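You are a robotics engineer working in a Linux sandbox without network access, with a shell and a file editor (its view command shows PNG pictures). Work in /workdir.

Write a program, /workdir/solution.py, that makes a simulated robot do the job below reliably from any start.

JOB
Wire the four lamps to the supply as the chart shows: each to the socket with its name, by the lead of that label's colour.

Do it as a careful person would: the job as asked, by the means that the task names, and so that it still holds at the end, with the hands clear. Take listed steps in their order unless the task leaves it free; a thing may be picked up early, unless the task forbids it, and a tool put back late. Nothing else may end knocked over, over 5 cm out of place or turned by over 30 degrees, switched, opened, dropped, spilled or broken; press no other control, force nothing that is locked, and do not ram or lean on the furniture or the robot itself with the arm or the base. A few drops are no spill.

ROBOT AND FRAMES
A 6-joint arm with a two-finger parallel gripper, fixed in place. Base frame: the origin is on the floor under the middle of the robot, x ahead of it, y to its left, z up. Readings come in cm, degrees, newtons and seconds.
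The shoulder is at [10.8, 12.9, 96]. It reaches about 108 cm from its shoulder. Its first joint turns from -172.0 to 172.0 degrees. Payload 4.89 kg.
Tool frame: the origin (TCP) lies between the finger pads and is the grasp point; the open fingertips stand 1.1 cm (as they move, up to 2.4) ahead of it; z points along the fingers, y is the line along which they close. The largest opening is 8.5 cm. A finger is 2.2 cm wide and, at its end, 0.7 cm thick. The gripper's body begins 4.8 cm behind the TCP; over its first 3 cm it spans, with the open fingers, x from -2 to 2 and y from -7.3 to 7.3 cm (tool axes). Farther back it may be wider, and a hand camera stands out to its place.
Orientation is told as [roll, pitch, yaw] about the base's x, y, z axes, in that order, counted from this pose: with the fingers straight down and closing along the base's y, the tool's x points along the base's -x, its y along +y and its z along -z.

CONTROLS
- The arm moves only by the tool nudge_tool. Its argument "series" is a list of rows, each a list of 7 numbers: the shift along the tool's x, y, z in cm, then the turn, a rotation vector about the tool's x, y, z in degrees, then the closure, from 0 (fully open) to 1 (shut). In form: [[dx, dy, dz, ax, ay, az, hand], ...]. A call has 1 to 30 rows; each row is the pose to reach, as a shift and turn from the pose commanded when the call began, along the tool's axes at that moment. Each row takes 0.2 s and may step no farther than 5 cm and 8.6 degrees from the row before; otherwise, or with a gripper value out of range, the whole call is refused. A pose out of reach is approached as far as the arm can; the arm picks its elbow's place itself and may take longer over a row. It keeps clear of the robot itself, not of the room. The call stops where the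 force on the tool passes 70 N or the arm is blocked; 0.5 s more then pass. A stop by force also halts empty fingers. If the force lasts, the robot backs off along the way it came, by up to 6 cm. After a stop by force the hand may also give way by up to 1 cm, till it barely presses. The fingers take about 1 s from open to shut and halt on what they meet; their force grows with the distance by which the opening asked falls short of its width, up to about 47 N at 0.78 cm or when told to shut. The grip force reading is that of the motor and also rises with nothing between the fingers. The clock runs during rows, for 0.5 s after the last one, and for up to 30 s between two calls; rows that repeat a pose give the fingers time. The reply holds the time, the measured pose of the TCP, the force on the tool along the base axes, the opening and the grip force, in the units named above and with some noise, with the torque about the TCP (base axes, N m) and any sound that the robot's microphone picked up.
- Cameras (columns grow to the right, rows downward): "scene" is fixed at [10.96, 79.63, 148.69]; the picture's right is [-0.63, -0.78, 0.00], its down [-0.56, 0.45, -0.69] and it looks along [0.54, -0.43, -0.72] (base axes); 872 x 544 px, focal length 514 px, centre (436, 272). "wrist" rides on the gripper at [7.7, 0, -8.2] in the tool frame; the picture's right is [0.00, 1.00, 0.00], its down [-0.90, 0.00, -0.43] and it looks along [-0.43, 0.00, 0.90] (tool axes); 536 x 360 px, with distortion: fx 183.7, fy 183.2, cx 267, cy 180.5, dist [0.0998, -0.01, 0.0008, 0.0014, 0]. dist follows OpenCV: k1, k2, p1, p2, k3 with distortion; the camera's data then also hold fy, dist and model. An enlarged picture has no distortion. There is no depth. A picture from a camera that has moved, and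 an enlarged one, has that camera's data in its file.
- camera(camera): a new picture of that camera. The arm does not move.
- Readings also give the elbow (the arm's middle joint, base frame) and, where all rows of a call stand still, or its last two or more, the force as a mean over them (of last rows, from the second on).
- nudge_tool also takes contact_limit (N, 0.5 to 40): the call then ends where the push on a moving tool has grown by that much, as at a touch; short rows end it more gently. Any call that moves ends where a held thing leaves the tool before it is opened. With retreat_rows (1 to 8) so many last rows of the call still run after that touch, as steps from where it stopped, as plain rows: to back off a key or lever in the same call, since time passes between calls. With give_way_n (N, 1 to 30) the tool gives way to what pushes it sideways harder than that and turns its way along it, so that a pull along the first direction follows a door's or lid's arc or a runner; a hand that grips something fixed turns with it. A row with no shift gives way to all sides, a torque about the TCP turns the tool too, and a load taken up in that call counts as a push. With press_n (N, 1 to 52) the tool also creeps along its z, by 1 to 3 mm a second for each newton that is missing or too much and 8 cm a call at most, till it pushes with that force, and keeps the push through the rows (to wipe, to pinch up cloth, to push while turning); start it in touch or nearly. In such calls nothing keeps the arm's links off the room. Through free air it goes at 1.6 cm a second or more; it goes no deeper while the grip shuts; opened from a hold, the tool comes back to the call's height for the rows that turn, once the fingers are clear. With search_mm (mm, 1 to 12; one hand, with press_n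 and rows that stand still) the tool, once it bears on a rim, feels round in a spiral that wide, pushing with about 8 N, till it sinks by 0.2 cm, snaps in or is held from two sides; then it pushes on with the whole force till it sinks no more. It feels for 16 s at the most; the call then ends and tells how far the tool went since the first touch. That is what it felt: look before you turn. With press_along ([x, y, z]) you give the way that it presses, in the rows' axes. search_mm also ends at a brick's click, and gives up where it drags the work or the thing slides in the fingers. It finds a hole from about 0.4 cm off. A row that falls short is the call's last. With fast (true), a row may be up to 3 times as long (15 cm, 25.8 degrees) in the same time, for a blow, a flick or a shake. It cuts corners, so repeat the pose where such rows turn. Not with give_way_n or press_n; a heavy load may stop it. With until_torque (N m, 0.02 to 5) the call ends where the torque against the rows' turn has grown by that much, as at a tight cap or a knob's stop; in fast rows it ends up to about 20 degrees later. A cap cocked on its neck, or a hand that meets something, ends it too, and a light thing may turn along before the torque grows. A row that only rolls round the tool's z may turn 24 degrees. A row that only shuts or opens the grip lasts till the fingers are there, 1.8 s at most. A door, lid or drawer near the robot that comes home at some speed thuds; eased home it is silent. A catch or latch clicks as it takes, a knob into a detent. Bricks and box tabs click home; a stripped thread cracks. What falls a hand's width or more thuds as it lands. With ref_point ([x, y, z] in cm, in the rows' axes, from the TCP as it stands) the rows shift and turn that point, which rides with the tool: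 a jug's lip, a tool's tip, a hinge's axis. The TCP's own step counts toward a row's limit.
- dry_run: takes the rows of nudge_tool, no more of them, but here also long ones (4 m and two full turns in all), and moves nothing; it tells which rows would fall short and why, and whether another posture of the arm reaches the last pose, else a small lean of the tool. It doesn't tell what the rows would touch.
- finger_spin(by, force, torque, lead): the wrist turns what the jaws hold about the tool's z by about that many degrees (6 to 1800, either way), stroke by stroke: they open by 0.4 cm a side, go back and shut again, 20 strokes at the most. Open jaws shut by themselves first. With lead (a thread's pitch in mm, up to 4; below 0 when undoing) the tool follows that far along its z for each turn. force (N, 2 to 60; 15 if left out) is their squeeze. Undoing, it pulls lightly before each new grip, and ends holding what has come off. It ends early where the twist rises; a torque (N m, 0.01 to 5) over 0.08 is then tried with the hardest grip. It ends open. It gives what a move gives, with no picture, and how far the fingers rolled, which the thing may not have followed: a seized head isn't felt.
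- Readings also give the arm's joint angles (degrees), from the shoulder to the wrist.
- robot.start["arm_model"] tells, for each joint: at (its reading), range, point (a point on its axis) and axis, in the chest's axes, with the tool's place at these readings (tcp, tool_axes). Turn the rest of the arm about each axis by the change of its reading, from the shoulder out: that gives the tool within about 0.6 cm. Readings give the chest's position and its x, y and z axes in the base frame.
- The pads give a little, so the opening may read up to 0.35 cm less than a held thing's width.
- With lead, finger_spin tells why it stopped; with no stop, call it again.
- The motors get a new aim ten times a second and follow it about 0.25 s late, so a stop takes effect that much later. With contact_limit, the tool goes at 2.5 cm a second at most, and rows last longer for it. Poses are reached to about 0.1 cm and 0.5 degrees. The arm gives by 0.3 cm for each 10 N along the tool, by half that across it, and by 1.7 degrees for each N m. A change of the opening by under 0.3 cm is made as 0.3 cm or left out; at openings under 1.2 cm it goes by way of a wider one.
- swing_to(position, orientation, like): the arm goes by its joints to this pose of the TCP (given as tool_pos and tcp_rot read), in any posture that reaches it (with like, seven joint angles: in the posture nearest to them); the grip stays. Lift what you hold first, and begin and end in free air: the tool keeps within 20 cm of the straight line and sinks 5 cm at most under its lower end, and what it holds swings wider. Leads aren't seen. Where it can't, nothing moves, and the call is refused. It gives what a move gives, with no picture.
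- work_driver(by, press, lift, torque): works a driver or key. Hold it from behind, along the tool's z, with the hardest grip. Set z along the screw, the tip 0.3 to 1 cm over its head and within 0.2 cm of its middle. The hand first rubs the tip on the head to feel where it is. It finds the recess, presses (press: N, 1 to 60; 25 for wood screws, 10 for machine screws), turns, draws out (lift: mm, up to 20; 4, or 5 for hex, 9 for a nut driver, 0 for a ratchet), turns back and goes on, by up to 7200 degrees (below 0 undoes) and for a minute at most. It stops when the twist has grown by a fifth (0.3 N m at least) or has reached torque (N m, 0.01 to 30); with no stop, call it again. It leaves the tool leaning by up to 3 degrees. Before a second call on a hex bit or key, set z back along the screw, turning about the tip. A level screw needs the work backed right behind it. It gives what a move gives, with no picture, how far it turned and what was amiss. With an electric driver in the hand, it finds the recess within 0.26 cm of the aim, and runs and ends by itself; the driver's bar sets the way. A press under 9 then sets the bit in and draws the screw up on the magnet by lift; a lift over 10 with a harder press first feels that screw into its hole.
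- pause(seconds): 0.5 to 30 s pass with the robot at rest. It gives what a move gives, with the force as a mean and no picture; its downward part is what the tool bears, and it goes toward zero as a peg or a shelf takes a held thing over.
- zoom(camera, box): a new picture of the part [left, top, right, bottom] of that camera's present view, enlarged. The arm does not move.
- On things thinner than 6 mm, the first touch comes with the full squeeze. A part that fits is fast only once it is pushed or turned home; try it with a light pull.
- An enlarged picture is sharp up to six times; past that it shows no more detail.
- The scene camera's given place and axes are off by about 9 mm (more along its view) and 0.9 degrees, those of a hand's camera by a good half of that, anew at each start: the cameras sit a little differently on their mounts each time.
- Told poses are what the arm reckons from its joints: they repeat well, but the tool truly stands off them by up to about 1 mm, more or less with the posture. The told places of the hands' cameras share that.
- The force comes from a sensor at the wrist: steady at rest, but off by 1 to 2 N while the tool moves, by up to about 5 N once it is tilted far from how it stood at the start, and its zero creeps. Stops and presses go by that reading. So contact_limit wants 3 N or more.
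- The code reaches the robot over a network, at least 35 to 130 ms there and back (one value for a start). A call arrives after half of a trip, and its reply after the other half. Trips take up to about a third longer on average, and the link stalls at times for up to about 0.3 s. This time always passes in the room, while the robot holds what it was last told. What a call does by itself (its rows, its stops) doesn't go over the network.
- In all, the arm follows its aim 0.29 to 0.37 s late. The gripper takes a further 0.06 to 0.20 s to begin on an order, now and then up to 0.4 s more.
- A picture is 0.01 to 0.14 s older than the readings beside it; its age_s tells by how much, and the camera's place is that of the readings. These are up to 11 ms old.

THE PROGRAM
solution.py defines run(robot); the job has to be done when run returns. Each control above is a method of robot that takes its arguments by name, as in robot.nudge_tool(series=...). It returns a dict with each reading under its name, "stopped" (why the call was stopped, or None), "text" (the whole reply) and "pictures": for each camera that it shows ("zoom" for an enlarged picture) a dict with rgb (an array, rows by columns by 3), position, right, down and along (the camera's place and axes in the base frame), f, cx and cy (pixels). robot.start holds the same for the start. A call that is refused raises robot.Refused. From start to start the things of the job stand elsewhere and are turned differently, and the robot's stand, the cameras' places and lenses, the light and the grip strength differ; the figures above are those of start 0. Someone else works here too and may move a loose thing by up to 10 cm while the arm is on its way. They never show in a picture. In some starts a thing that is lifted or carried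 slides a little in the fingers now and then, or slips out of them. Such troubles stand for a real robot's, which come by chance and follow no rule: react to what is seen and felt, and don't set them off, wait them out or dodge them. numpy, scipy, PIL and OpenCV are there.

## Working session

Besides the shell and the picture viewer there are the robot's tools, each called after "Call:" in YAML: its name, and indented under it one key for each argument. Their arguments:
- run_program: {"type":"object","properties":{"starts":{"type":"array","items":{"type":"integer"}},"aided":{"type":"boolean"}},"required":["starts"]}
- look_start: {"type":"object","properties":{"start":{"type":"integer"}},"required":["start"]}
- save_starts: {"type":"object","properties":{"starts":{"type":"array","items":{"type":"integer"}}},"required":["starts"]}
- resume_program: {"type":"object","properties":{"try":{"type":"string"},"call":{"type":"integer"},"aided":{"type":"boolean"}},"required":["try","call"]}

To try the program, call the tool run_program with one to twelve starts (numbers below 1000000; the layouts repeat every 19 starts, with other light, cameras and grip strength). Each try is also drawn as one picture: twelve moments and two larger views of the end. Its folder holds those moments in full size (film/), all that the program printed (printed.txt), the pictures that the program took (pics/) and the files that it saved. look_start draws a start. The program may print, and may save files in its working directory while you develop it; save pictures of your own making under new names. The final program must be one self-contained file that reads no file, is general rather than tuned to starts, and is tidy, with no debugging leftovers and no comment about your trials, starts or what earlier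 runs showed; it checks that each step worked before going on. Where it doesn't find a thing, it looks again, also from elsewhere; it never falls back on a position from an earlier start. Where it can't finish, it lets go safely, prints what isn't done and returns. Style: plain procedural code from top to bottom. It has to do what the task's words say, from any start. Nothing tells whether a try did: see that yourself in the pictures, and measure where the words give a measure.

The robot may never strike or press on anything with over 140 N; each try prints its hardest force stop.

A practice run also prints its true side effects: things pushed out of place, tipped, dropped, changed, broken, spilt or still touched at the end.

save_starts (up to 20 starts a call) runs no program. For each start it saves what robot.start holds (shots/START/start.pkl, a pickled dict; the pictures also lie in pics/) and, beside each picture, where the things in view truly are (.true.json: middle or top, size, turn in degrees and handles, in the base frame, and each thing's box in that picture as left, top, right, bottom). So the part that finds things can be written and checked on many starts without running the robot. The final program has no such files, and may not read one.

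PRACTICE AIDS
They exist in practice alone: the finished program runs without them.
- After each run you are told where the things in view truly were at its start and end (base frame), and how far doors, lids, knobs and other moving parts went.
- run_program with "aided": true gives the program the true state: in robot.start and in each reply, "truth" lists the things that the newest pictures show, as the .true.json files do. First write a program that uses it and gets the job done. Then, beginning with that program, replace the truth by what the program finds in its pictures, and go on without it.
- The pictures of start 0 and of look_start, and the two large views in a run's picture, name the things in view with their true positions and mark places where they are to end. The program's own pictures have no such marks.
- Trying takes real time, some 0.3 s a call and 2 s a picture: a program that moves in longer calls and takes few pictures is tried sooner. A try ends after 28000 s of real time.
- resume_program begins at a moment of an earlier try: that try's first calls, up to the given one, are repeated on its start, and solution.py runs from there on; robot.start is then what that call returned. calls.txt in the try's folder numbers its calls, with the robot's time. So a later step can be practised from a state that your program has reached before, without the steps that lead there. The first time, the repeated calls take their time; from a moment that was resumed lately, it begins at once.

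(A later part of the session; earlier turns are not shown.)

```bash
cd /workdir && cat src/c_plugs.py src/d_arm.py
```

```text
# ---------------------------------------------------------------- plugs in pictures

def plug_parts():
    """Body, nose and sleeve in the plug's axes: the corners of each, and the radius that rounds it."""
    ring = heading(np.arange(0, 360, 30))
    return {"body": (CORNERS * (BODY - ROUND[0]), ROUND[0]),
            "nose": (CORNERS * (NOSE + UP * 0.1 - ROUND[1]) + UP * (BODY[2] + NOSE[2] - 0.1), ROUND[1]),
            "sleeve": (np.vstack([ring * SLEEVE[1] - UP * BODY[2],
                                  ring * SLEEVE[2] - UP * (BODY[2] + SLEEVE[0])]), 0.0)}


def depth_inside(hull, pixels):
    return np.array([cv2.pointPolygonTest(hull, (float(x), float(y)), True) for x, y in pixels])


def plug_outline(view, plug):
    """Points on the visible outline of each part, in the plug's axes, with the outline's direction."""
    eye = (view["at"] - plug[0]) @ plug[1]
    scale = view["f"][0] / np.linalg.norm(eye)
    outline, hulls = {}, {}
    for part, (corners, radius) in plug_parts().items():
        ring = corners[cv2.convexHull(project(view, placed(plug, corners)).astype(np.float32),
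                                      returnPoints=False)[:, 0]]
        points, tangents, rim = [np.zeros((0, 3))], [np.zeros((0, 3))], []
        for a, b in zip(ring, np.roll(ring, -1, 0)):
            out = unit(np.cross(b - a, a - eye))
            out *= radius * np.sign(out @ (a - corners.mean(0)))
            count = int(np.linalg.norm(np.cross(b - a, unit(a - eye))) / 0.22)
            points.append(a + out + np.outer((np.arange(count) + 1) / (count + 1), b - a))
            tangents.append(np.tile(unit(b - a), (count, 1)))
            rim += [a + out, b + out]
        points, tangents = np.vstack(points), np.vstack(tangents)
        bare = (points[:, 2] > BODY[2] + 0.1) | (part != "nose")
        outline[part] = points[bare], tangents[bare], corners.mean(0)
        hulls[part] = cv2.convexHull(project(view, placed(plug, np.array(rim))).astype(np.float32))
    nearest = "nose" if eye[2] > BODY[2] else "sleeve" if eye[2] < -BODY[2] else "body"
    for part, (points, tangents, middle) in outline.items():
        cover = nearest if part in ("body", nearest) else "body"
        if cover != part and len(points):
            shown = depth_inside(hulls[cover], project(view, placed(plug, points))) < -0.1 * scale
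            outline[part] = points[shown], tangents[shown], middle
    return outline, scale


def plug_marks(view, colour, plug, reach):
    """Per part: outline points, their normals, the pixels where the picture shows them, and which it shows."""
    outline, scale = plug_outline(view, plug)
    steps = {"body": (("chroma", colour), -1, 1.5), "nose": ("light", 0, 2.0), "sleeve": ("light", 1, 2.0)}
    marks = {}
    for part, (local, tangents, middle) in outline.items():
        if len(local):
            name, sign, least = steps[part]
            pixels, normals = outward(view, placed(plug, local), tangents @ plug[1].T, placed(plug, middle))
            span = max(reach * scale, 1.5)
            if part == "body" and reach > 0.1:
                name, least = colour, 0.02
            offset, steep = find_edges(view, name, pixels, normals, span, sign, 0.09 * scale)
            marks[part] = local, normals, pixels + normals * offset[:, None], steep > least
    return marks, scale


def fit_plug(views, colour, plug, slack=(2, 2, 2, 40, 40, 40), frame=np.eye(3), reaches=(0.3, 0.2, 0.1, 0.06)):
    """Refine a plug's pose on the pictures' edges; slack is how far it may well lie off along and
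    about the frame's axes. Also gives, per part, the share of its outline that the pictures bear out."""
    weight = 1 / np.array(slack, float)

    def moved(x):
        return plug[0] + frame @ x[:3], turned(frame @ x[3:]) @ plug[1]

    def misses(x, marks, blur):
        pose = moved(x)
        gaps = np.concatenate([np.sum((project(view, placed(pose, local)) - pixels) * normals, -1) / scale
                               for view, scale, local, normals, pixels in marks]) / blur
        return np.concatenate([0.7 * gaps / (1 + gaps ** 2) ** 0.35, weight * x])

    x = np.zeros(6)
    for reach in reaches:
        marks = []
        for view in views:
            parts, scale = plug_marks(view, colour, moved(x), reach)
            marks += [(view, scale, *(a[seen] for a in found)) for *found, seen in parts.values()]
        x = least_squares(misses, x, args=(marks, 0.3 * reach), x_scale=[1, 1, 1, 30, 30, 30], max_nfev=8).x
    borne = {part: [] for part in plug_parts()}
    for view in views:
        parts, scale = plug_marks(view, colour, moved(x), 0.08)
        for part, (local, normals, pixels, seen) in parts.items():
            gaps = np.sum((project(view, placed(moved(x), local)) - pixels) * normals, -1)
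            borne[part] += list(seen & (np.abs(gaps) < max(0.035 * scale, 1.0)))
    return moved(x), {part: np.sum(hits) / max(len(hits), 3) for part, hits in borne.items()}


def disc(diameter):
    size = max(int(diameter / 2 + 0.5), 1) * 2 + 1
    return cv2.getStructuringElement(cv2.MORPH_ELLIPSE, (size, size))


def loose_mask(view, colour):
    """The pixels of that colour, without its labels, the lamps and its seated plugs."""
    mask = (layer(view, colour) > 0.2).astype(np.uint8)
    strips, known = world["strips"], []
    for name, strip in strips.items():
        size = np.r_[np.add(STRIPS[name]["label"], 0.5) / 2, 0.1]
        known.append(strip_point(strip, *(CORNERS * size + [place_in_row(name, strip, colour), 0, 0]).T))
        if (name, colour) in world["seated"]:
            known.append(socket_of(name, colour) + (CORNERS * (BODY + 0.25) + UP * BODY[2]) @ world["board"].T)
    if colour in ("red", "yellow"):
        ring = heading(np.arange(0, 360, 20))
        dome = np.vstack([ring * 3.3 - UP * 1.5, ring * 3.3 + UP * 0.6, ring * 2.4 + UP * 1.9])
        known += [socket_of("lamp", other) + LAMP_BEHIND * world["board"][:, 1] + dome for other in HUES]
    for points in known:
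        if ((points - view["at"]) @ view["axes"][:, 2]).min() > 2:
            cv2.fillConvexPoly(mask, cv2.convexHull(project(view, points).round().astype(np.int32)), 0)
    return mask


def broad_parts(mask, others, scale, breadth):
    """The parts of a mask that are too broad for a cord; other cords may lie across them."""
    mask = mask | (cv2.morphologyEx(mask, cv2.MORPH_CLOSE, disc(0.6 * scale)) & others)
    core = cv2.morphologyEx(mask, cv2.MORPH_OPEN, disc(breadth * scale))
    return cv2.dilate(core, disc(0.4 * scale)) & mask


def body_patches(view, colour, scale):
    """Patches that may be a plug's body, and the halves of those that are large enough for two plugs."""
    mask = broad_parts(loose_mask(view, colour), layer(view, "any") > 0.2, scale, 0.85)
    found, (y, x) = patches(mask, 1.2 * scale ** 2), np.indices(mask.shape)
    for middle, hull in list(found):
        patch = mask & cv2.fillConvexPoly(np.zeros_like(mask), hull.astype(np.int32), 1)
        if patch.sum() > 7 * scale ** 2:
            longest = np.linalg.eigh(np.cov(x[patch > 0], y[patch > 0]))[1][:, 1]
            along = (x - middle[0]) * longest[0] + (y - middle[1]) * longest[1]
            found += patches(patch & (np.abs(along) > 1.5), 2 * scale ** 2)
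    return found


def plug_guesses(views, hulls, middle):
    """The likeliest turns of a plug whose body shows those outlines."""
    k = np.arange(500) + 0.5
    height = 1 - k / 250
    noses = heading(137.508 * k) * np.sqrt(1 - height ** 2)[:, None] + np.outer(height, UP)
    level = unit(np.cross(UP, noses))
    rolls = np.radians(np.arange(0, 180, 15))[:, None, None]
    widths = (level * np.cos(rolls) + np.cross(noses, level) * np.sin(rolls)).reshape(-1, 3)
    noses = np.tile(noses, (len(rolls), 1))
    axes = np.stack([widths, np.cross(noses, widths), noses], -1)
    ways, cost = heading(np.arange(0, 180, 15))[:, :2], np.zeros(len(axes))
    for view, hull in zip(views, hulls):
        lens = ways @ (project(view, middle + 0.1 * np.eye(3)) - project(view, middle)).T / 0.1
        scale = np.linalg.norm(lens, axis=1)
        spans = np.abs(lens @ axes) @ (BODY - ROUND[0]) / scale + ROUND[0]
        cost += np.abs(spans - np.ptp(hull @ ways.T, axis=0) / 2 / scale).mean(1)
        light = layer(view, "light")
        dark = np.clip(2.5 - 4 * light / np.median(light), 0, 1) * (layer(view, "any") < 0.25)
        for end in (1, -1):
            points = middle + np.multiply.outer(end * np.array([1.55, 1.8, 2.05]), noses)
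            cost += 0.06 * end * sample(dark, project(view, points)).mean(0)
    guesses = []
    for i in np.argsort(cost)[:400]:
        if all(axes[i][:, 2] @ other[:, 2] < 0.9 or abs(axes[i][:, 0] @ other[:, 0]) < 0.85 for other in guesses):
            guesses.append(axes[i])
    return guesses[:3]


def likeness(borne):
    return (2 * borne["body"] + borne["nose"] + borne["sleeve"]) / 4


def plug_in(views, colour, near):
    """The pose of the plug that two or more of the pictures show near that place, or None."""
    scales = [scale_at(view, near) for view in views]
    spots, meets = [body_patches(view, colour, scale) for view, scale in zip(views, scales)], []
    for i, j in combinations(range(len(views)), 2):
        for (first, _), (second, _) in product(spots[i], spots[j]):
            ways, eyes = np.vstack([rays(views[i], first), rays(views[j], second)]), [views[i]["at"], views[j]["at"]]
            ends = eyes + ways * np.linalg.lstsq(ways.T * [1, -1], eyes[1] - eyes[0])[0][:, None]
            miss, middle = np.linalg.norm(ends[0] - ends[1]), ends.mean(0)
            seen = [(view, hull) for view, scale, found in zip(views, scales, spots) for pixel, hull in found
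                    if np.linalg.norm(pixel - project(view, middle)) < 0.5 * scale]
            if len(seen) > 1 and -0.3 < middle[2] - world["bench"] < 14:
                meets.append((np.linalg.norm(middle - near) + 4 * miss - 2 * len(seen), middle, seen))
    tested = []
    for _, middle, seen in sorted(meets, key=lambda meet: meet[0]):
        if len(tested) > 4 or any(np.linalg.norm(middle - other) < 0.3 for other in tested):
            continue
        tested.append(middle)
        shown, hulls = zip(*seen)
        fits = [fit_plug(shown, colour, (middle, axes)) for axes in plug_guesses(shown, hulls, middle)]
        plug, borne = max(fits, key=lambda fit: likeness(fit[1]))
        if likeness(borne) > 0.55:
            return plug
    return None


def held_edges(held, colour):
    """The edges of a held plug that the glossy pads leave clear. For each: points in the plug's axes,
    the way out of the plug, the radius that rounds it, and the map and the step in it that show it."""
    eye = (EYE - held[0]) @ held[1]
    k = int(abs(eye[1]) > abs(eye[0]))
    top, side, chroma = np.sign(eye[k]) * np.eye(3)[k], np.eye(3)[1 - k], ("chroma", colour)
    body, nose, behind = BODY - ROUND[0], NOSE - ROUND[1], eye[2] < -BODY[2]
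    across = np.outer([-1, -0.33, 0.33, 1], side)
    tip, end = BODY[2] + 2 * NOSE[2], BODY[2] + SLEEVE[0]
    shoulders = np.outer([-1, -0.85, 0.85, 1], side) * (BODY[1 - k] - 0.2) - UP * body[2]
    root = (top * SLEEVE[1] - UP * BODY[2], 0) if behind else (top * body[k] - UP * body[2], ROUND[0])
    edges = {"tip": (0.7 * nose[1 - k] * across + top * nose[k] + UP * (tip - ROUND[1]), UP, ROUND[1], "white", 0),
             "front": (0.7 * nose[1 - k] * across + top * body[k] + UP * body[2], UP, ROUND[0], "white", 1),
             "rear": (shoulders + top * body[k] * (-1 if behind else 1), -UP, ROUND[0], chroma, -1),
             "root": (0.08 * across + root[0], -UP, root[1], chroma, -1),
             "end": (0.05 * across + top * (CORD_RADIUS if eye[2] < -end else SLEEVE[2]) - UP * end, -UP, 0, chroma, 1)}
    for out in (side, -side):
        ahead, back = np.array([0.55, 0.4, 0.25]), np.array([0.3, 0.5, 0.7])
        edges["nose", out.sum()] = (out * nose[1 - k] + top * nose[k] + np.outer(tip - ahead, UP), out, ROUND[1],
                                    "white", 0)
        edges["sleeve", out.sum()] = (np.outer(SLEEVE[1] + back * (SLEEVE[2] - SLEEVE[1]), out)
                                      - np.outer(BODY[2] + back, UP), out, 0, "light", 1)
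    return edges


def held_marks(view, colour, held, names, reach):
    """For those edges: their points, and the lines in the picture on which the points should fall."""
    plug, marks = compose(view["tool"], held), {}
    scale = view["f"][0] / np.linalg.norm(plug[0] - view["at"])
    for name, (local, out, radius, shown_by, sign) in held_edges(held, colour).items():
        if name in names:
            pixels = project(view, placed(plug, local))
            normals = unit(project(view, placed(plug, local + 0.01 * out)) - pixels)
            offset, steep = find_edges(view, shown_by, pixels + normals * radius * scale, normals, reach * scale, sign,
                                       0.05 * scale)
            seen = steep > max(1.2, 0.4 * steep.max())
            marks[name] = local[seen], normals[seen] / scale, (pixels + normals * offset[:, None])[seen]
    return marks


def slid_poses(view, colour, held):
    """The likeliest poses of a held plug that may have slid far and pitched between the pads."""
    ray = unit((held[0] - EYE) * [1, 0, 1])
    x = np.array(list(product(np.arange(-1.1, 1.11, 0.04), np.arange(-0.9, 0.91, 0.1), np.arange(-32, 33, 2.0))))
    at = held[0] + np.outer(x[:, 0], np.cross([0, 1, 0], ray)) + np.outer(x[:, 1], ray)
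    axes = turned(np.outer(x[:, 2], [0, 1, 0])) @ held[1]
    score, edges = -0.3 * np.linalg.norm(x / [1, 1, 30], axis=1), held_edges(held, colour)
    steps = {"front": (colour, 0.3), "root": (colour, 0.3), "rear": (colour, 0.3), "end": (colour, -0.3),
             "tip": ("white", 25)}
    for name, (shown_by, full) in steps.items():
        local, out, radius = edges[name][:3]
        inner, outer = (sample(layer(view, shown_by), project(view, placed(view["tool"], at[:, None] + (
            local + (radius + side) * out) @ np.swapaxes(axes, 1, 2)))) for side in (-0.08, 0.08))
        fall = (inner - outer) / full
        score += np.clip(np.abs(fall) if name == "tip" else fall, 0, 1).mean(1)
    best = []
    for i in np.argsort(-score)[:500]:
        if all(np.linalg.norm((x[i] - x[j]) / [0.15, 0.5, 8]) > 1 for j in best):
            best.append(i)
    return [(at[i], axes[i]) for i in best[:3]]


def fit_held(view, colour, held):
    """Refine a held plug's pose; also gives how many of its five cross edges bear that out."""
    crossing, every = ("front", "root", "end", "tip", "rear"), list(held_edges(held, colour))
    top = np.cross(held[1][:, 2], [0, 1, 0])

    def moved(x):
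        return held[0] + x[:3], turned([0, x[3], 0]) @ turned(top * x[4]) @ held[1]

    def gaps(x, marks):
        plug = compose(view["tool"], moved(x))
        return {name: np.sum((project(view, placed(plug, local)) - pixels) * normals, -1)
                for name, (local, normals, pixels) in marks.items()}

    def misses(x, marks, blur):
        off = np.concatenate([gap / (blur + 0.04 * (name not in crossing)) for name, gap in gaps(x, marks).items()])
        return np.r_[0.5 * off / (1 + off ** 2) ** 0.35, x / [0.2, 0.1, 0.2, 5, 1.5]]

    x = np.zeros(5)
    for reach in (0.2, 0.12, 0.06):
        marks = held_marks(view, colour, moved(x), every, reach)
        x = least_squares(misses, x, args=(marks, 0.2 * reach), x_scale=[1, 1, 1, 30, 30], max_nfev=12).x
    off = gaps(x, held_marks(view, colour, moved(x), crossing, 0.06))
    return moved(x), sum(np.sum(np.sort(np.exp(-(gap / 0.03) ** 2))[-2:]) / 2 for gap in off.values())


def pose_in_hand(view, colour, held):
    """Where the picture shows the held plug in the tool's frame, and how many of its cross edges bear that out."""
    fits = [fit_held(view, colour, held)]
    if fits[0][1] < 4.6:
        fits += [fit_held(view, colour, guess) for guess in slid_poses(view, colour, held)]
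    return max(fits, key=lambda fit: fit[1] - 0.5 * np.hypot(np.linalg.norm(fit[0][0] - held[0]),
                                                             turn_between(fit[0][1], held[1]) / 25))


# ---------------------------------------------------------------- where the arm can go

def arm_plane(at, axes):
    """For tool poses: the line from the shoulder to the wrist, and the arm's level ways ahead and to its side."""
    wrist = at - HAND_LENGTH * axes[..., 2] - world["shoulder"]
    lean = np.arcsin(np.minimum(WRIST_SIDE / np.linalg.norm(wrist[..., :2], axis=-1), 1))
    bearing = azimuth(wrist) - np.degrees(lean)
    return wrist, heading(bearing), heading(bearing + 90)


def posture(at, axes):
    """For tool poses: the line from the shoulder to the forearm's end, the last joint's angle,
    and the line from the shoulder to the bend between forearm and wrist."""
    x, z = axes[..., 0], axes[..., 2]
    wrist, _, side = arm_plane(at, axes)
    out = unit(np.cross(z, side))
    roll = np.degrees(np.arctan2(np.sum(np.cross(x, out) * z, -1), -np.sum(out * x, -1)))
    return wrist - WRIST_DROP * out - WRIST_SIDE * side, roll, wrist - WRIST_DROP * out


def shortfall(at, axes, spare=0.0):
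    """The level shift that brings tool poses within the arm's span and clear of its own stand and upper arm."""
    arm, ahead = posture(at, axes)[0], arm_plane(at, axes)[1]
    distance, height = np.sum(arm * ahead, -1), arm[..., 2]
    least = np.maximum(np.sqrt(np.maximum(FOREARM ** 2 - (UPPER_ARM - height) ** 2, 0)) - 7.4, 16.3) + spare
    most = np.sqrt(np.maximum((SPAN - spare) ** 2 - height ** 2, 0))
    return ahead * (np.clip(distance, least, most) - distance)[..., None]


def reachable(at, axes, spare=0.0):
    wrist_bend = angle_between(axes[..., 2], arm_plane(at, axes)[2])
    return (~shortfall(at, axes, spare).any(-1) & (np.abs(posture(at, axes)[1]) < 166)
            & (wrist_bend > 25) & (wrist_bend < 145) & (axes[..., 2, 2] < -0.3))


def first_reachable(poses, spare=0.0):
    return next((pose for pose in poses if reachable(*pose, spare)), None)


def within_reach(at, axes, spare=-0.3):
    for _ in range(5):
        at = at + np.clip(shortfall(at, axes, spare), -4, 4)
    return at


def hand_balls(opening):
    """The hand as balls in the tool frame: x, y, z and radius. The first twelve are the fingertips."""
    gap, tip = opening / 2, TIP - 0.03 * max(opening - 2, 0) ** 2
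    balls = [[x, side * (gap + y), tip, 0] for side in (-1, 1) for x in (-PAD, 0, PAD) for y in (0, 0.7)]
    for back, out, half in ((0.8, 0.7, PAD), (1.6, 0.9, PAD), (2.4, 1.5, PAD), (3.7, 2.0, 1.4), (5.2, 3.2, 1.9)):
        balls += [[x, side * (gap + y), tip - back, 0.1] for side in (-1, 1) for x in (-half, half) for y in (0, out)]
    balls += [[x, y, z, 1.3] for x in (-1, 1) for y, z in ((-5.4, -5.2), (5.4, -5.2), (-4.5, -7.5), (4.5, -7.5))]
    balls += [[0, 0, -6.5, 2.4], [0, 0, -10.5, 4.3], [0, 0, -14, 4.3], [0, 0, -18, 4.6], [0, 0, -HAND_LENGTH, 7.5]]
    balls += [[-4.6, y, z, 1.4] for y in (-1.3, 1.3) for z in (-10.3, -12.3)]
    balls += [[*EYE, 2.0], [5.2, 0, -10, 1.8]]
    return np.array(balls)


def solids():
    """What stands on the bench, as boxes: a strip, and the box's middle and half size in its axes."""
    boxes = []
    for name, strip in world["strips"].items():
        for half, front, back, height in STRIPS[name]["parts"]:
            boxes.append((strip, [0, (front + back) / 2, height / 2 - STRIPS[name]["height"]],
                          [half, (back - front) / 2, height / 2]))
    for name, colour in world["seated"]:
        strip = world["strips"][name]
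        u, v = place_in_row(name, strip, colour), STRIPS[name]["reach"]
        boxes += [(strip, [u, v, BODY[2]], BODY), (strip, [u, v, 3.4], [0.4, 0.4, 0.9])]
    return boxes


def outside(local, half):
    """How far points, told from the middle of a box, are outside it."""
    out = np.abs(local) - half
    return np.linalg.norm(np.maximum(out, 0), axis=-1) + np.minimum(out.max(-1), 0)


def room_at(points):
    """How far points are from the strips, the seated plugs and the place of the chart behind the lamps."""
    local = {id(strip): (points - strip["middle"]) @ turned(UP * strip["yaw"]) for strip in world["strips"].values()}
    u, v, height = np.moveaxis(local[id(world["strips"]["lamp"])] + UP * STRIPS["lamp"]["height"], -1, 0)
    room = np.maximum.reduce([np.abs(u) - 33, (14 + 0.25 * height - v) * 0.97, height - 28])
    for strip, middle, half in solids():
        room = np.minimum(room, outside(local[id(strip)] - middle, half))
    return room


def room_from_cords(points):
    """The same, also from the space in which the cords of seated plugs arch."""
    if not world["seated"]:
        return room_at(points)
    return np.minimum(room_at(points), outside(in_board(points) - [0, 8, 0], [17, 12, 24]))


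def clearances(at, axes, opening, load=(), room=room_at):
    """For tool poses: the hand's least distance from what stands on the bench, and from the bench."""
    balls = np.vstack([hand_balls(opening), *load])
    points = np.concatenate([at[..., None, :] + balls[:, :3] @ np.swapaxes(axes, -1, -2),
                             world["shoulder"] + np.stack(posture(at, axes)[::2], -2)], -2)
    radii = np.r_[balls[:, 3], 7, 7]
    return (room(points) - radii).min(-1), (points[..., 2] - radii).min(-1) - world["bench"]


def straight(start, end, count=40):
    """Poses along a straight line, within reach, the last joint turning the way that its range allows."""
    k = np.linspace(0, 1, count)[:, None]
    at = start[0] + k * (end[0] - start[0])
    if turn_between(start[1], end[1]) < 10:
        axes = turned(k * Rotation.from_matrix(end[1] @ start[1].T).as_rotvec(degrees=True)) @ start[1]
    else:
        swing = unit(np.cross(start[1][:, 2], end[1][:, 2])) * angle_between(start[1][:, 2], end[1][:, 2])
        axes = turned(k * swing) @ start[1]
        roll = posture(*start)[1] * (1 - k[:, 0]) + posture(*end)[1] * k[:, 0]
        axes = axes @ turned(np.outer(roll - posture(within_reach(at, axes), axes)[1], UP))
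    detour = within_reach(at, axes) - at
    return at + detour - (1 - k) * detour[0] - k * detour[-1], axes


def raised(pose, z):
    """That pose at least that high, shifted along the arm if it would be out of reach."""
    return within_reach(np.r_[pose[0][:2], max(z, pose[0][2])], pose[1]), pose[1]


def upright(pose):
    """That pose with the fingers swung to point straight down."""
    z = pose[1][:, 2]
    return pose[0], turned(unit(np.cross(z, -UP)) * angle_between(z, -UP)) @ pose[1]


# ---------------------------------------------------------------- moving and looking

def tool():
    """The tool's pose, in the frame of the hand camera's told places."""
    reply = world["reply"]
    axes = Rotation.from_euler("xyz", reply["tcp_rot"], degrees=True).as_matrix() @ np.diag([-1.0, 1.0, -1.0])
    return np.array(reply["tool_pos"]) + world["offset"], axes


def send(robot, rows, **options):
    closure = float(np.clip(1 - world["opening"] / STROKE, 0, 1))
    world["reply"] = robot.nudge_tool(series=[[*map(float, row), closure] for row in rows], **options)
    world["heard"] += str(world["reply"].get("heard", ""))
    world["popped"] |= "pop" in world["heard"]
    return world["reply"]


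def force():
    return np.array(world["reply"].get("mean force", world["reply"]["contact_force"]), float)


def set_jaws(robot, opening):
    world["opening"] = opening
    return send(robot, [np.zeros(6)])["grip_width"]


def step(robot, shift, holds=2):
    """Shift the commanded pose by a little, in base axes, and let it settle."""
    return send(robot, [np.r_[shift @ tool()[1], 0, 0, 0]] * (1 + holds))


def follow(robot, poses, pace=4.6, holds=1, **options):
    """Go straight from pose to pose, at most pace cm a row. False if the hand is stopped or falls short."""
    legs = [straight(a, b) for a, b in zip([tool()] + poses, poses)]
    at, axes = (np.concatenate(part) for part in zip(*legs))
    effort = np.maximum(np.linalg.norm(np.diff(at, axis=0), axis=1) / pace, turn_between(axes[1:], axes[:-1]) / 8)
    effort = np.r_[0, np.cumsum(effort + 1e-6)]
    marks = np.linspace(0, effort[-1], int(effort[-1]) + 2)[1:]
    at = np.column_stack([np.interp(marks, effort, part) for part in at.T])
    axes = Slerp(effort, Rotation.from_matrix(axes))(marks).as_matrix()
    for first in range(0, len(at), 26):
        here, frame = tool() if first == 0 else (at[first - 1], axes[first - 1])
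        rows = np.column_stack([(at[first:first + 26] - here) @ frame,
                                Rotation.from_matrix(frame.T @ axes[first:first + 26]).as_rotvec(degrees=True)])
        last = first + len(rows) - 1
        if send(robot, list(rows) + [rows[-1]] * (holds * (last == len(at) - 1)), **options)["stopped"]:
            return False
        if np.linalg.norm(tool()[0] - at[last]) > 1.2 or turn_between(tool()[1], axes[last]) > 5:
            return False
    return True


def way_over(goal, height, load=(), via=()):
    """Poses that rise, cross at least that high over the bench, clear of all that stands there, and come down.
    The empty hand also keeps over the cords."""
    room = room_at if load else room_from_cords
    for z in world["bench"] + np.arange(height, 42, 2.0):
        poses = [raised(pose, z) for pose in (tool(), *via, goal)]
        at, axes = (np.concatenate(part) for part in zip(*[straight(a, b, 20) for a, b in zip(poses, poses[1:])]))
        if np.min(clearances(at, axes, max(world["opening"], 2), load, room)) > 1.0:
            break
    return poses + [goal]


def travel(robot, goal):
    """Take the empty hand to that pose. If it doesn't get there, set it upright and go by way of the board's middle."""
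    if follow(robot, way_over(goal, 17)):
        return True
    follow(robot, [raised(upright(tool()), world["bench"] + 30)], contact_limit=12)
    return follow(robot, way_over(goal, 30, via=[(on_board(0, 0, 30), tool_axes(facing_robot(), 0))]), contact_limit=12)


def enlarged(robot, camera, box):
    return view_of(robot.zoom(camera=camera, box=[float(edge) for edge in box])["pictures"]["zoom"])


def look(robot, points, mounted=True):
    """A picture by the hand camera, enlarged so that it just holds the points."""
    at, axes = compose(tool(), (EYE, EYE_AXES))
    lens = remounted({**world["lens"], "at": at, "axes": axes}, world["mount"])
    pixels, size = project(lens, points).reshape(-1, 2), np.array(lens["rgb"].shape[1::-1])
    extent = size * np.clip(np.max((np.ptp(pixels, axis=0) + 2) / size), 1 / 6, 0.9)
    corner = np.clip((pixels.min(0) + pixels.max(0) - extent) / 2, 0, size - extent)
    view = enlarged(robot, "wrist", [*corner, *(corner + extent)])
    view["tool"] = compose((view["at"], view["axes"]), inverse((EYE, EYE_AXES)))
    world["offset"] = view["tool"][0] - world["reply"]["tool_pos"]
    return remounted(view, world["mount"]) if mounted else view


def camera_at(place, head, slant):
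    axes = tool_axes(head, slant)
    return place - axes @ EYE, axes


def looking_at(target, distance, head, slant):
    return camera_at(target - distance * tool_axes(head, slant) @ EYE_AXES[:, 2], head, slant)


def viewpoint(target, outward_by, sideways_by):
    """A tool pose from which the camera sees the target, offset from it as seen from the robot, or None."""
    out = unit((target - world["shoulder"]) * [1, 1, 0])
    for ahead, height in product(outward_by - np.arange(0, 40, 3.0), (27, 32, 37)):
        place = target + ahead * out + sideways_by * np.cross(UP, out) + height * UP
        pose = camera_at(place, azimuth(-out), np.clip(15 + np.degrees(np.arctan2(ahead, height)), -35, 25))
        if reachable(*pose, 0.5) and clearances(*pose, STROKE, (), room_from_cords)[0] > 1.5:
            return pose
    return None
```

```bash
cd /workdir && cat src/e_find.py src/f_plan.py
```

```text
# ---------------------------------------------------------------- finding the strips and the plugs

def adopt_strips(strips):
    supply = strips["supply"]
    world.update(strips=strips, board=turned(UP * supply["yaw"]), bench=supply["middle"][2] - STRIPS["supply"]["height"],
                 origin=strip_point(supply, 0.0, STRIPS["supply"]["reach"], -STRIPS["supply"]["height"]))


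def on_board(u, v, height=0.0):
    """A point told from the bench under the middle of the supply's sockets."""
    return world["origin"] + np.stack(np.broadcast_arrays(u, v, height), -1) @ world["board"].T


def in_board(points):
    return (points - world["origin"]) @ world["board"]


def facing_robot():
    return world["strips"]["supply"]["yaw"] - 90


def all_labels():
    return np.vstack([label_corners(name, strip, colour) for name, strip in world["strips"].items() for colour in HUES])


def rough_strips(robot):
    """Guesses at the strips, from parts of the scene picture and then from the hand camera's sweep."""
    size = np.array(robot.start["pictures"]["scene"]["rgb"].shape[1::-1])
    for x, y in [(0.5, 0.5), (0.5, 0.65), (0.5, 0.35), *product((0.3, 0.7), (0.25, 0.5, 0.75))]:
        yield find_strips(enlarged(robot, "scene", [*size * [x - 0.25, y - 0.25], *size * [x + 0.25, y + 0.25]]))
    height = robot.start["tool_pos"][2] + 8
    for bearing in (30, 0, 60, -30, -60):
        place = np.r_[world["shoulder"][:2], height] + 55 * heading(bearing)
        follow(robot, [raised(tool(), height), (place, tool_axes(bearing + 180, 10))])
        yield find_strips(look(robot, tool()[0] + 15 * CORNERS * [1, 1, 0] - 25 * UP))


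def find_board(robot):
    """Find both strips, look at them from several sides, and fit them and the camera's mount."""
    for strips in rough_strips(robot):
        if strips is None:
            continue
        adopt_strips(strips)
        above = first_reachable((looking_at(on_board(0, 11, 3), 34, facing_robot(), slant)
                                 for slant in range(20, -30, -10)), 1.0)
        if above is None:
            continue
        above = raised(above, robot.start["tool_pos"][2])
        follow(robot, [raised(tool(), above[0][2]), above])
        strips = find_strips(look(robot, on_board(np.array([-24, 24]), np.array([-9, 16]), 4)))
        if strips is None:
            continue
        adopt_strips(strips)
        views, labels = [], all_labels()
        for turn, slant, distance in ((0, 25, 30), (75, 0, 27), (0, -12, 27), (-75, 0, 27), (0, 38, 25)):
            pose = first_reachable(looking_at(on_board(0, 5, 4), distance, facing_robot() + turn, slant - less)
                                   for less in range(0, 32, 4))
            if pose and follow(robot, [pose], holds=3):
                views.append(look(robot, labels + 0.2 * (labels - labels.mean(0)), False))
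        if len(views) > 3 and calibrate(views) < 0.5:
            adopt_strips(world["strips"])
            return True
        world["mount"] = np.zeros(6)
    return False


def survey(robot, colour, attempt):
    """Look over the bench. Gives the places of that colour's loose plugs, and notes where cords lie."""
    u, v = np.meshgrid(np.arange(-60, 60, 0.125), np.arange(-18, 30, 0.125))
    grid = on_board(u, v, BODY[1])
    over = (0, -20, 20)[attempt % 3]
    pose = first_reachable((camera_at(on_board(over, -2 - back, 45), facing_robot(), 5 - back)
                            for back in range(0, 30, 3)), 0.5)
    if not (pose and travel(robot, pose)):
        return []
    wanted, coloured = np.zeros(u.shape, np.uint8), np.zeros(u.shape, np.uint8)
    for left, right in ((-60, over), (over, 60)):
        view = look(robot, on_board(np.array([left - 2, right + 2] * 2), np.array([-16, -16, 22, 22])))
        pixels, half = project(view, grid).astype(np.float32), (u >= left) & (u < right)
        for chart, mask in ((wanted, loose_mask(view, colour)), (coloured, layer(view, "any") > 0.25)):
            chart[half] = cv2.remap(mask.astype(np.float32), pixels, None, cv2.INTER_LINEAR)[half] > 0.5
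    world["lying"] = grid[::4, ::4][(cv2.dilate(coloured & ~wanted, disc(3)) > 0)[::4, ::4]]
    bodies = patches(broad_parts(wanted, coloured, 8, 1.15 if attempt < 3 else 0.85), 1.2 * 64)
    spots = [middle for middle, hull in bodies if cv2.contourArea(hull.astype(np.float32)) < 24 * 64]
    places = [on_board(u[0, 0] + x / 8, v[0, 0] + y / 8, BODY[1]) for x, y in spots]
    return sorted(places, key=lambda place: np.linalg.norm((in_board(place) - [0, -6, 0]) * [1, 1.3, 0]))


def study(robot, colour, near):
    """Look at a plug from three sides; gives its pose or None."""
    poses = [viewpoint(near, ahead, aside) for ahead, aside in ((4, -16), (-18, 0), (4, 16))]
    poses = [pose for pose in poses if pose is not None]
    if poses and np.linalg.norm(poses[-1][0] - tool()[0]) < np.linalg.norm(poses[0][0] - tool()[0]):
        poses.reverse()
    views = [look(robot, near + CORNERS * [4.5, 4.5, 2] + UP) for pose in poses if travel(robot, pose)]
    return plug_in(views, colour, near) if len(views) > 1 else None


# ---------------------------------------------------------------- choosing grasps and places

def seated_pose(name, colour, way=1):
    along = way * heading(world["strips"][name]["yaw"])
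    return socket_of(name, colour) + BODY[2] * UP, np.column_stack([along, np.cross(-UP, along), -UP])


def anchor_of(colour):
    """The socket in which one end of that lead is seated, or None."""
    return next((socket_of(name, colour) for name in STRIPS if (name, colour) in world["seated"]), None)


def way_in(name, colour, held, tail):
    """Which way round a plug, held so in the tool, can go into its socket; None if neither.
    The camera has to see the label, and is best kept away from tail, where the cord runs to."""
    ways = []
    for way in (1, -1):
        at, axes = compose(seated_pose(name, colour, way), inverse(held))
        camera_side = unit(axes @ EYE * [1, 1, 0])
        if camera_side @ world["board"][:, 1] < 0.5 and reachable(at + np.outer([0, 6], UP), np.array([axes] * 2)).all():
            room, height = clearances(at + 0.45 * UP, axes, 2 * BODY[0])
            if room > 0.2 and height > 1:
                ways.append((camera_side @ (tail - at), way))
    return min(ways)[1] if ways else None


def hand_on(middle, nose, top, half_height, slant):
    """Tool poses that take plugs from their top side, the fingers slanted toward the nose and the pads
    ending short of the body's front."""
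    sin, cos = np.sin(np.radians(slant))[..., None], np.cos(np.radians(slant))[..., None]
    x, z = nose * cos + top * sin, nose * sin - top * cos
    tip = middle + nose * (BODY[2] - 0.3 - PAD * cos) + top * (PAD * np.abs(sin) - half_height - 0.3)
    return tip - TIP * z, np.stack([x, np.cross(z, x), z], -1)


def grasps(plug, slants, flips):
    """The grasps of a plug that the arm reaches and that have room, the best first."""
    side, sign, yaw, roll, slant, flip, play = np.array(list(product(
        (0, 1), (1, -1), (0, -12, 12), (0, -15, 15, -30, 30), slants, flips, (1.6, 0.7)))).T
    side = side.astype(int)
    own_top = sign[:, None] * np.eye(3)[1 - side]
    settled = plug[1] @ turned(yaw[:, None] * own_top) @ turned(np.outer(roll, UP))
    top = np.einsum("nij,nj->ni", settled, own_top)
    at, axes = hand_on(plug[0], settled[..., 2], top, BODY[1 - side, None], slant)
    axes[..., :2] *= flip[:, None, None]
    low = np.clip(placed(plug, np.vstack([CORNERS * BODY, PLUG_TIP + CORNERS * NOSE * [1, 1, 0]]))[:, 2].min()
                  - world["bench"], -0.15, 0.05)
    cost = (np.abs(yaw) / 10 + np.abs(roll) / 14 + np.abs(slant - slants[0]) / 12 + 0.5 * side
            + 1.2 * (flip < 0) + 1.0 * (play < 1))
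    found = []
    for width, spare in product(2 * BODY[:2], (1.6, 0.7)):
        pick = np.flatnonzero((2 * BODY[side] == width) & (play == spare) & reachable(at + 3.5 * UP, axes))
        if spare < 1:
            pick = pick[np.abs(yaw[pick]) + np.abs(roll[pick]) < 16]
        lift = np.maximum(low + 0.13 - clearances(at[pick], axes[pick], width + spare)[1], 0)
        lift /= np.maximum(top[pick, 2], 0.05)
        there = at[pick] + lift[:, None] * top[pick]
        room = np.min([clearances(there + rise * UP, axes[pick], width + spare)[0] for rise in (0, 1.5, 3.5)], 0)
        for i, place, up, free in zip(pick, there, lift, room):
            if up < 0.8 and free > 0.08:
                pose = place, axes[i]
                found.append({"cost": cost[i] + 4 * max(up - 0.45, 0) + 3 * max(0.6 - free, 0), "tool": pose,
                              "held": compose(inverse(pose), (plug[0], settled[i])), "top": own_top[i],
                              "width": width, "opening": width + spare})
    return sorted(found, key=lambda grasp: grasp["cost"])


def choose_grasp(name, colour, plug, failed, moves):
    """The best grasp unlike those that failed: one fit to plug in with, else one to move the plug with.
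    The more often the plug has been moved, the less slant will do."""
    def fresh(grasp):
        return all(np.linalg.norm(grasp["tool"][0] - at) > 1.5 or turn_between(grasp["tool"][1], axes) > 10
                   for at, axes in failed)

    for grasp in grasps(plug, SLANTS[:3 + (moves > 0) + (moves > 2)], (1,))[:60]:
        if grasp["cost"] < 4 and fresh(grasp) and way_in(name, colour, grasp["held"], plug[0]):
            return {**grasp, "fit": True}
    return next(({**grasp, "fit": False} for grasp in grasps(plug, (10, -10, -25, 30, 50), (1, -1)) if fresh(grasp)),
                None)


def awkwardness(middle, nose, half_height):
    """For plugs lying so: 0 if there is room to take them with the best slant, more the less slant there is room for."""
    cost = np.full(len(middle), 6.0)
    for slant, penalty in ((SLANTS[3], 3), (SLANTS[2], 1), (SLANTS[0], 0)):
        at, axes = hand_on(middle + 0.45 * UP, nose, UP, half_height, np.full(len(middle), slant))
        room, height = clearances(at, axes, 3.4)
        cost[reachable(at + 3.5 * UP, axes, 1.0) & (room > 0.3) & (height > -0.5)] = penalty
    return cost


def resting_place(colour, grasp, tried, farthest):
    """The tool pose that lays a held plug on free bench, where it can be taken with slanted fingers, or None.
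    A seated cord keeps the plug within farthest of its socket and springs it round to point nearly away from it."""
    plug, anchor = compose(tool(), grasp["held"]), anchor_of(colour)
    u, v, turn = np.array(list(product(np.arange(-39, 40, 1.5), np.arange(-11, 6, 2.0), range(-120, 121, 15)))).T
    half_height = abs(grasp["top"] @ BODY)
    middle, nose = on_board(u, v, half_height), heading(facing_robot() + turn)
    cost = np.linalg.norm(middle - plug[0], axis=1) / 12 + np.maximum(-9 - v, 0) / 4
    if anchor is None:
        cost += angle_between(nose, (middle - plug[0] + 15 * plug[1][:, 2]) * [1, 1, 0]) / 25
        settled, lying = middle - 1.2 * nose, turn
    else:
        pull = (middle - anchor) * [1, 1, 0]
        distance, bearing = np.linalg.norm(pull, axis=1), (azimuth(pull) - facing_robot() + 180) % 360 - 180
        cost += np.abs(0.6 * bearing - turn) / 12 + np.maximum(27 - distance, 0) / 4 + 99 * (distance > farthest)
        settled, lying = middle, 0.8 * bearing
    for place in tried:
        cost += 1.5 * (np.linalg.norm(middle - place, axis=1) < 3)
    if len(world["lying"]):
        cost += np.maximum(4 - cKDTree(world["lying"]).query(middle)[0], 0)
    own = np.column_stack([np.cross(grasp["top"], UP), grasp["top"], UP])
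    axes = np.stack([np.cross(UP, nose), np.broadcast_to(UP, nose.shape), nose], -1) @ own.T @ grasp["held"][1].T
    at = middle - axes @ grasp["held"][0]
    good = np.flatnonzero(reachable(at + 3 * UP, axes) & (room_at(middle) > 3.5) & (cost < 50))
    good = good[np.argsort(cost[good])[:1200]]
    room, height = clearances(at[good], axes[good], 3.4)
    good = good[(room > 1.0) & (height > -1.0)]
    if not len(good):
        return None
    for off in (-12, 0, 12):
        cost[good] += 0.5 * awkwardness(settled[good], heading(facing_robot() + lying[good] + off), half_height)
    best = good[np.argmin(cost[good])]
    return at[best] + UP * max(0.1 - clearances(at[best], axes[best], 2.0)[1], 0), axes[best]
```

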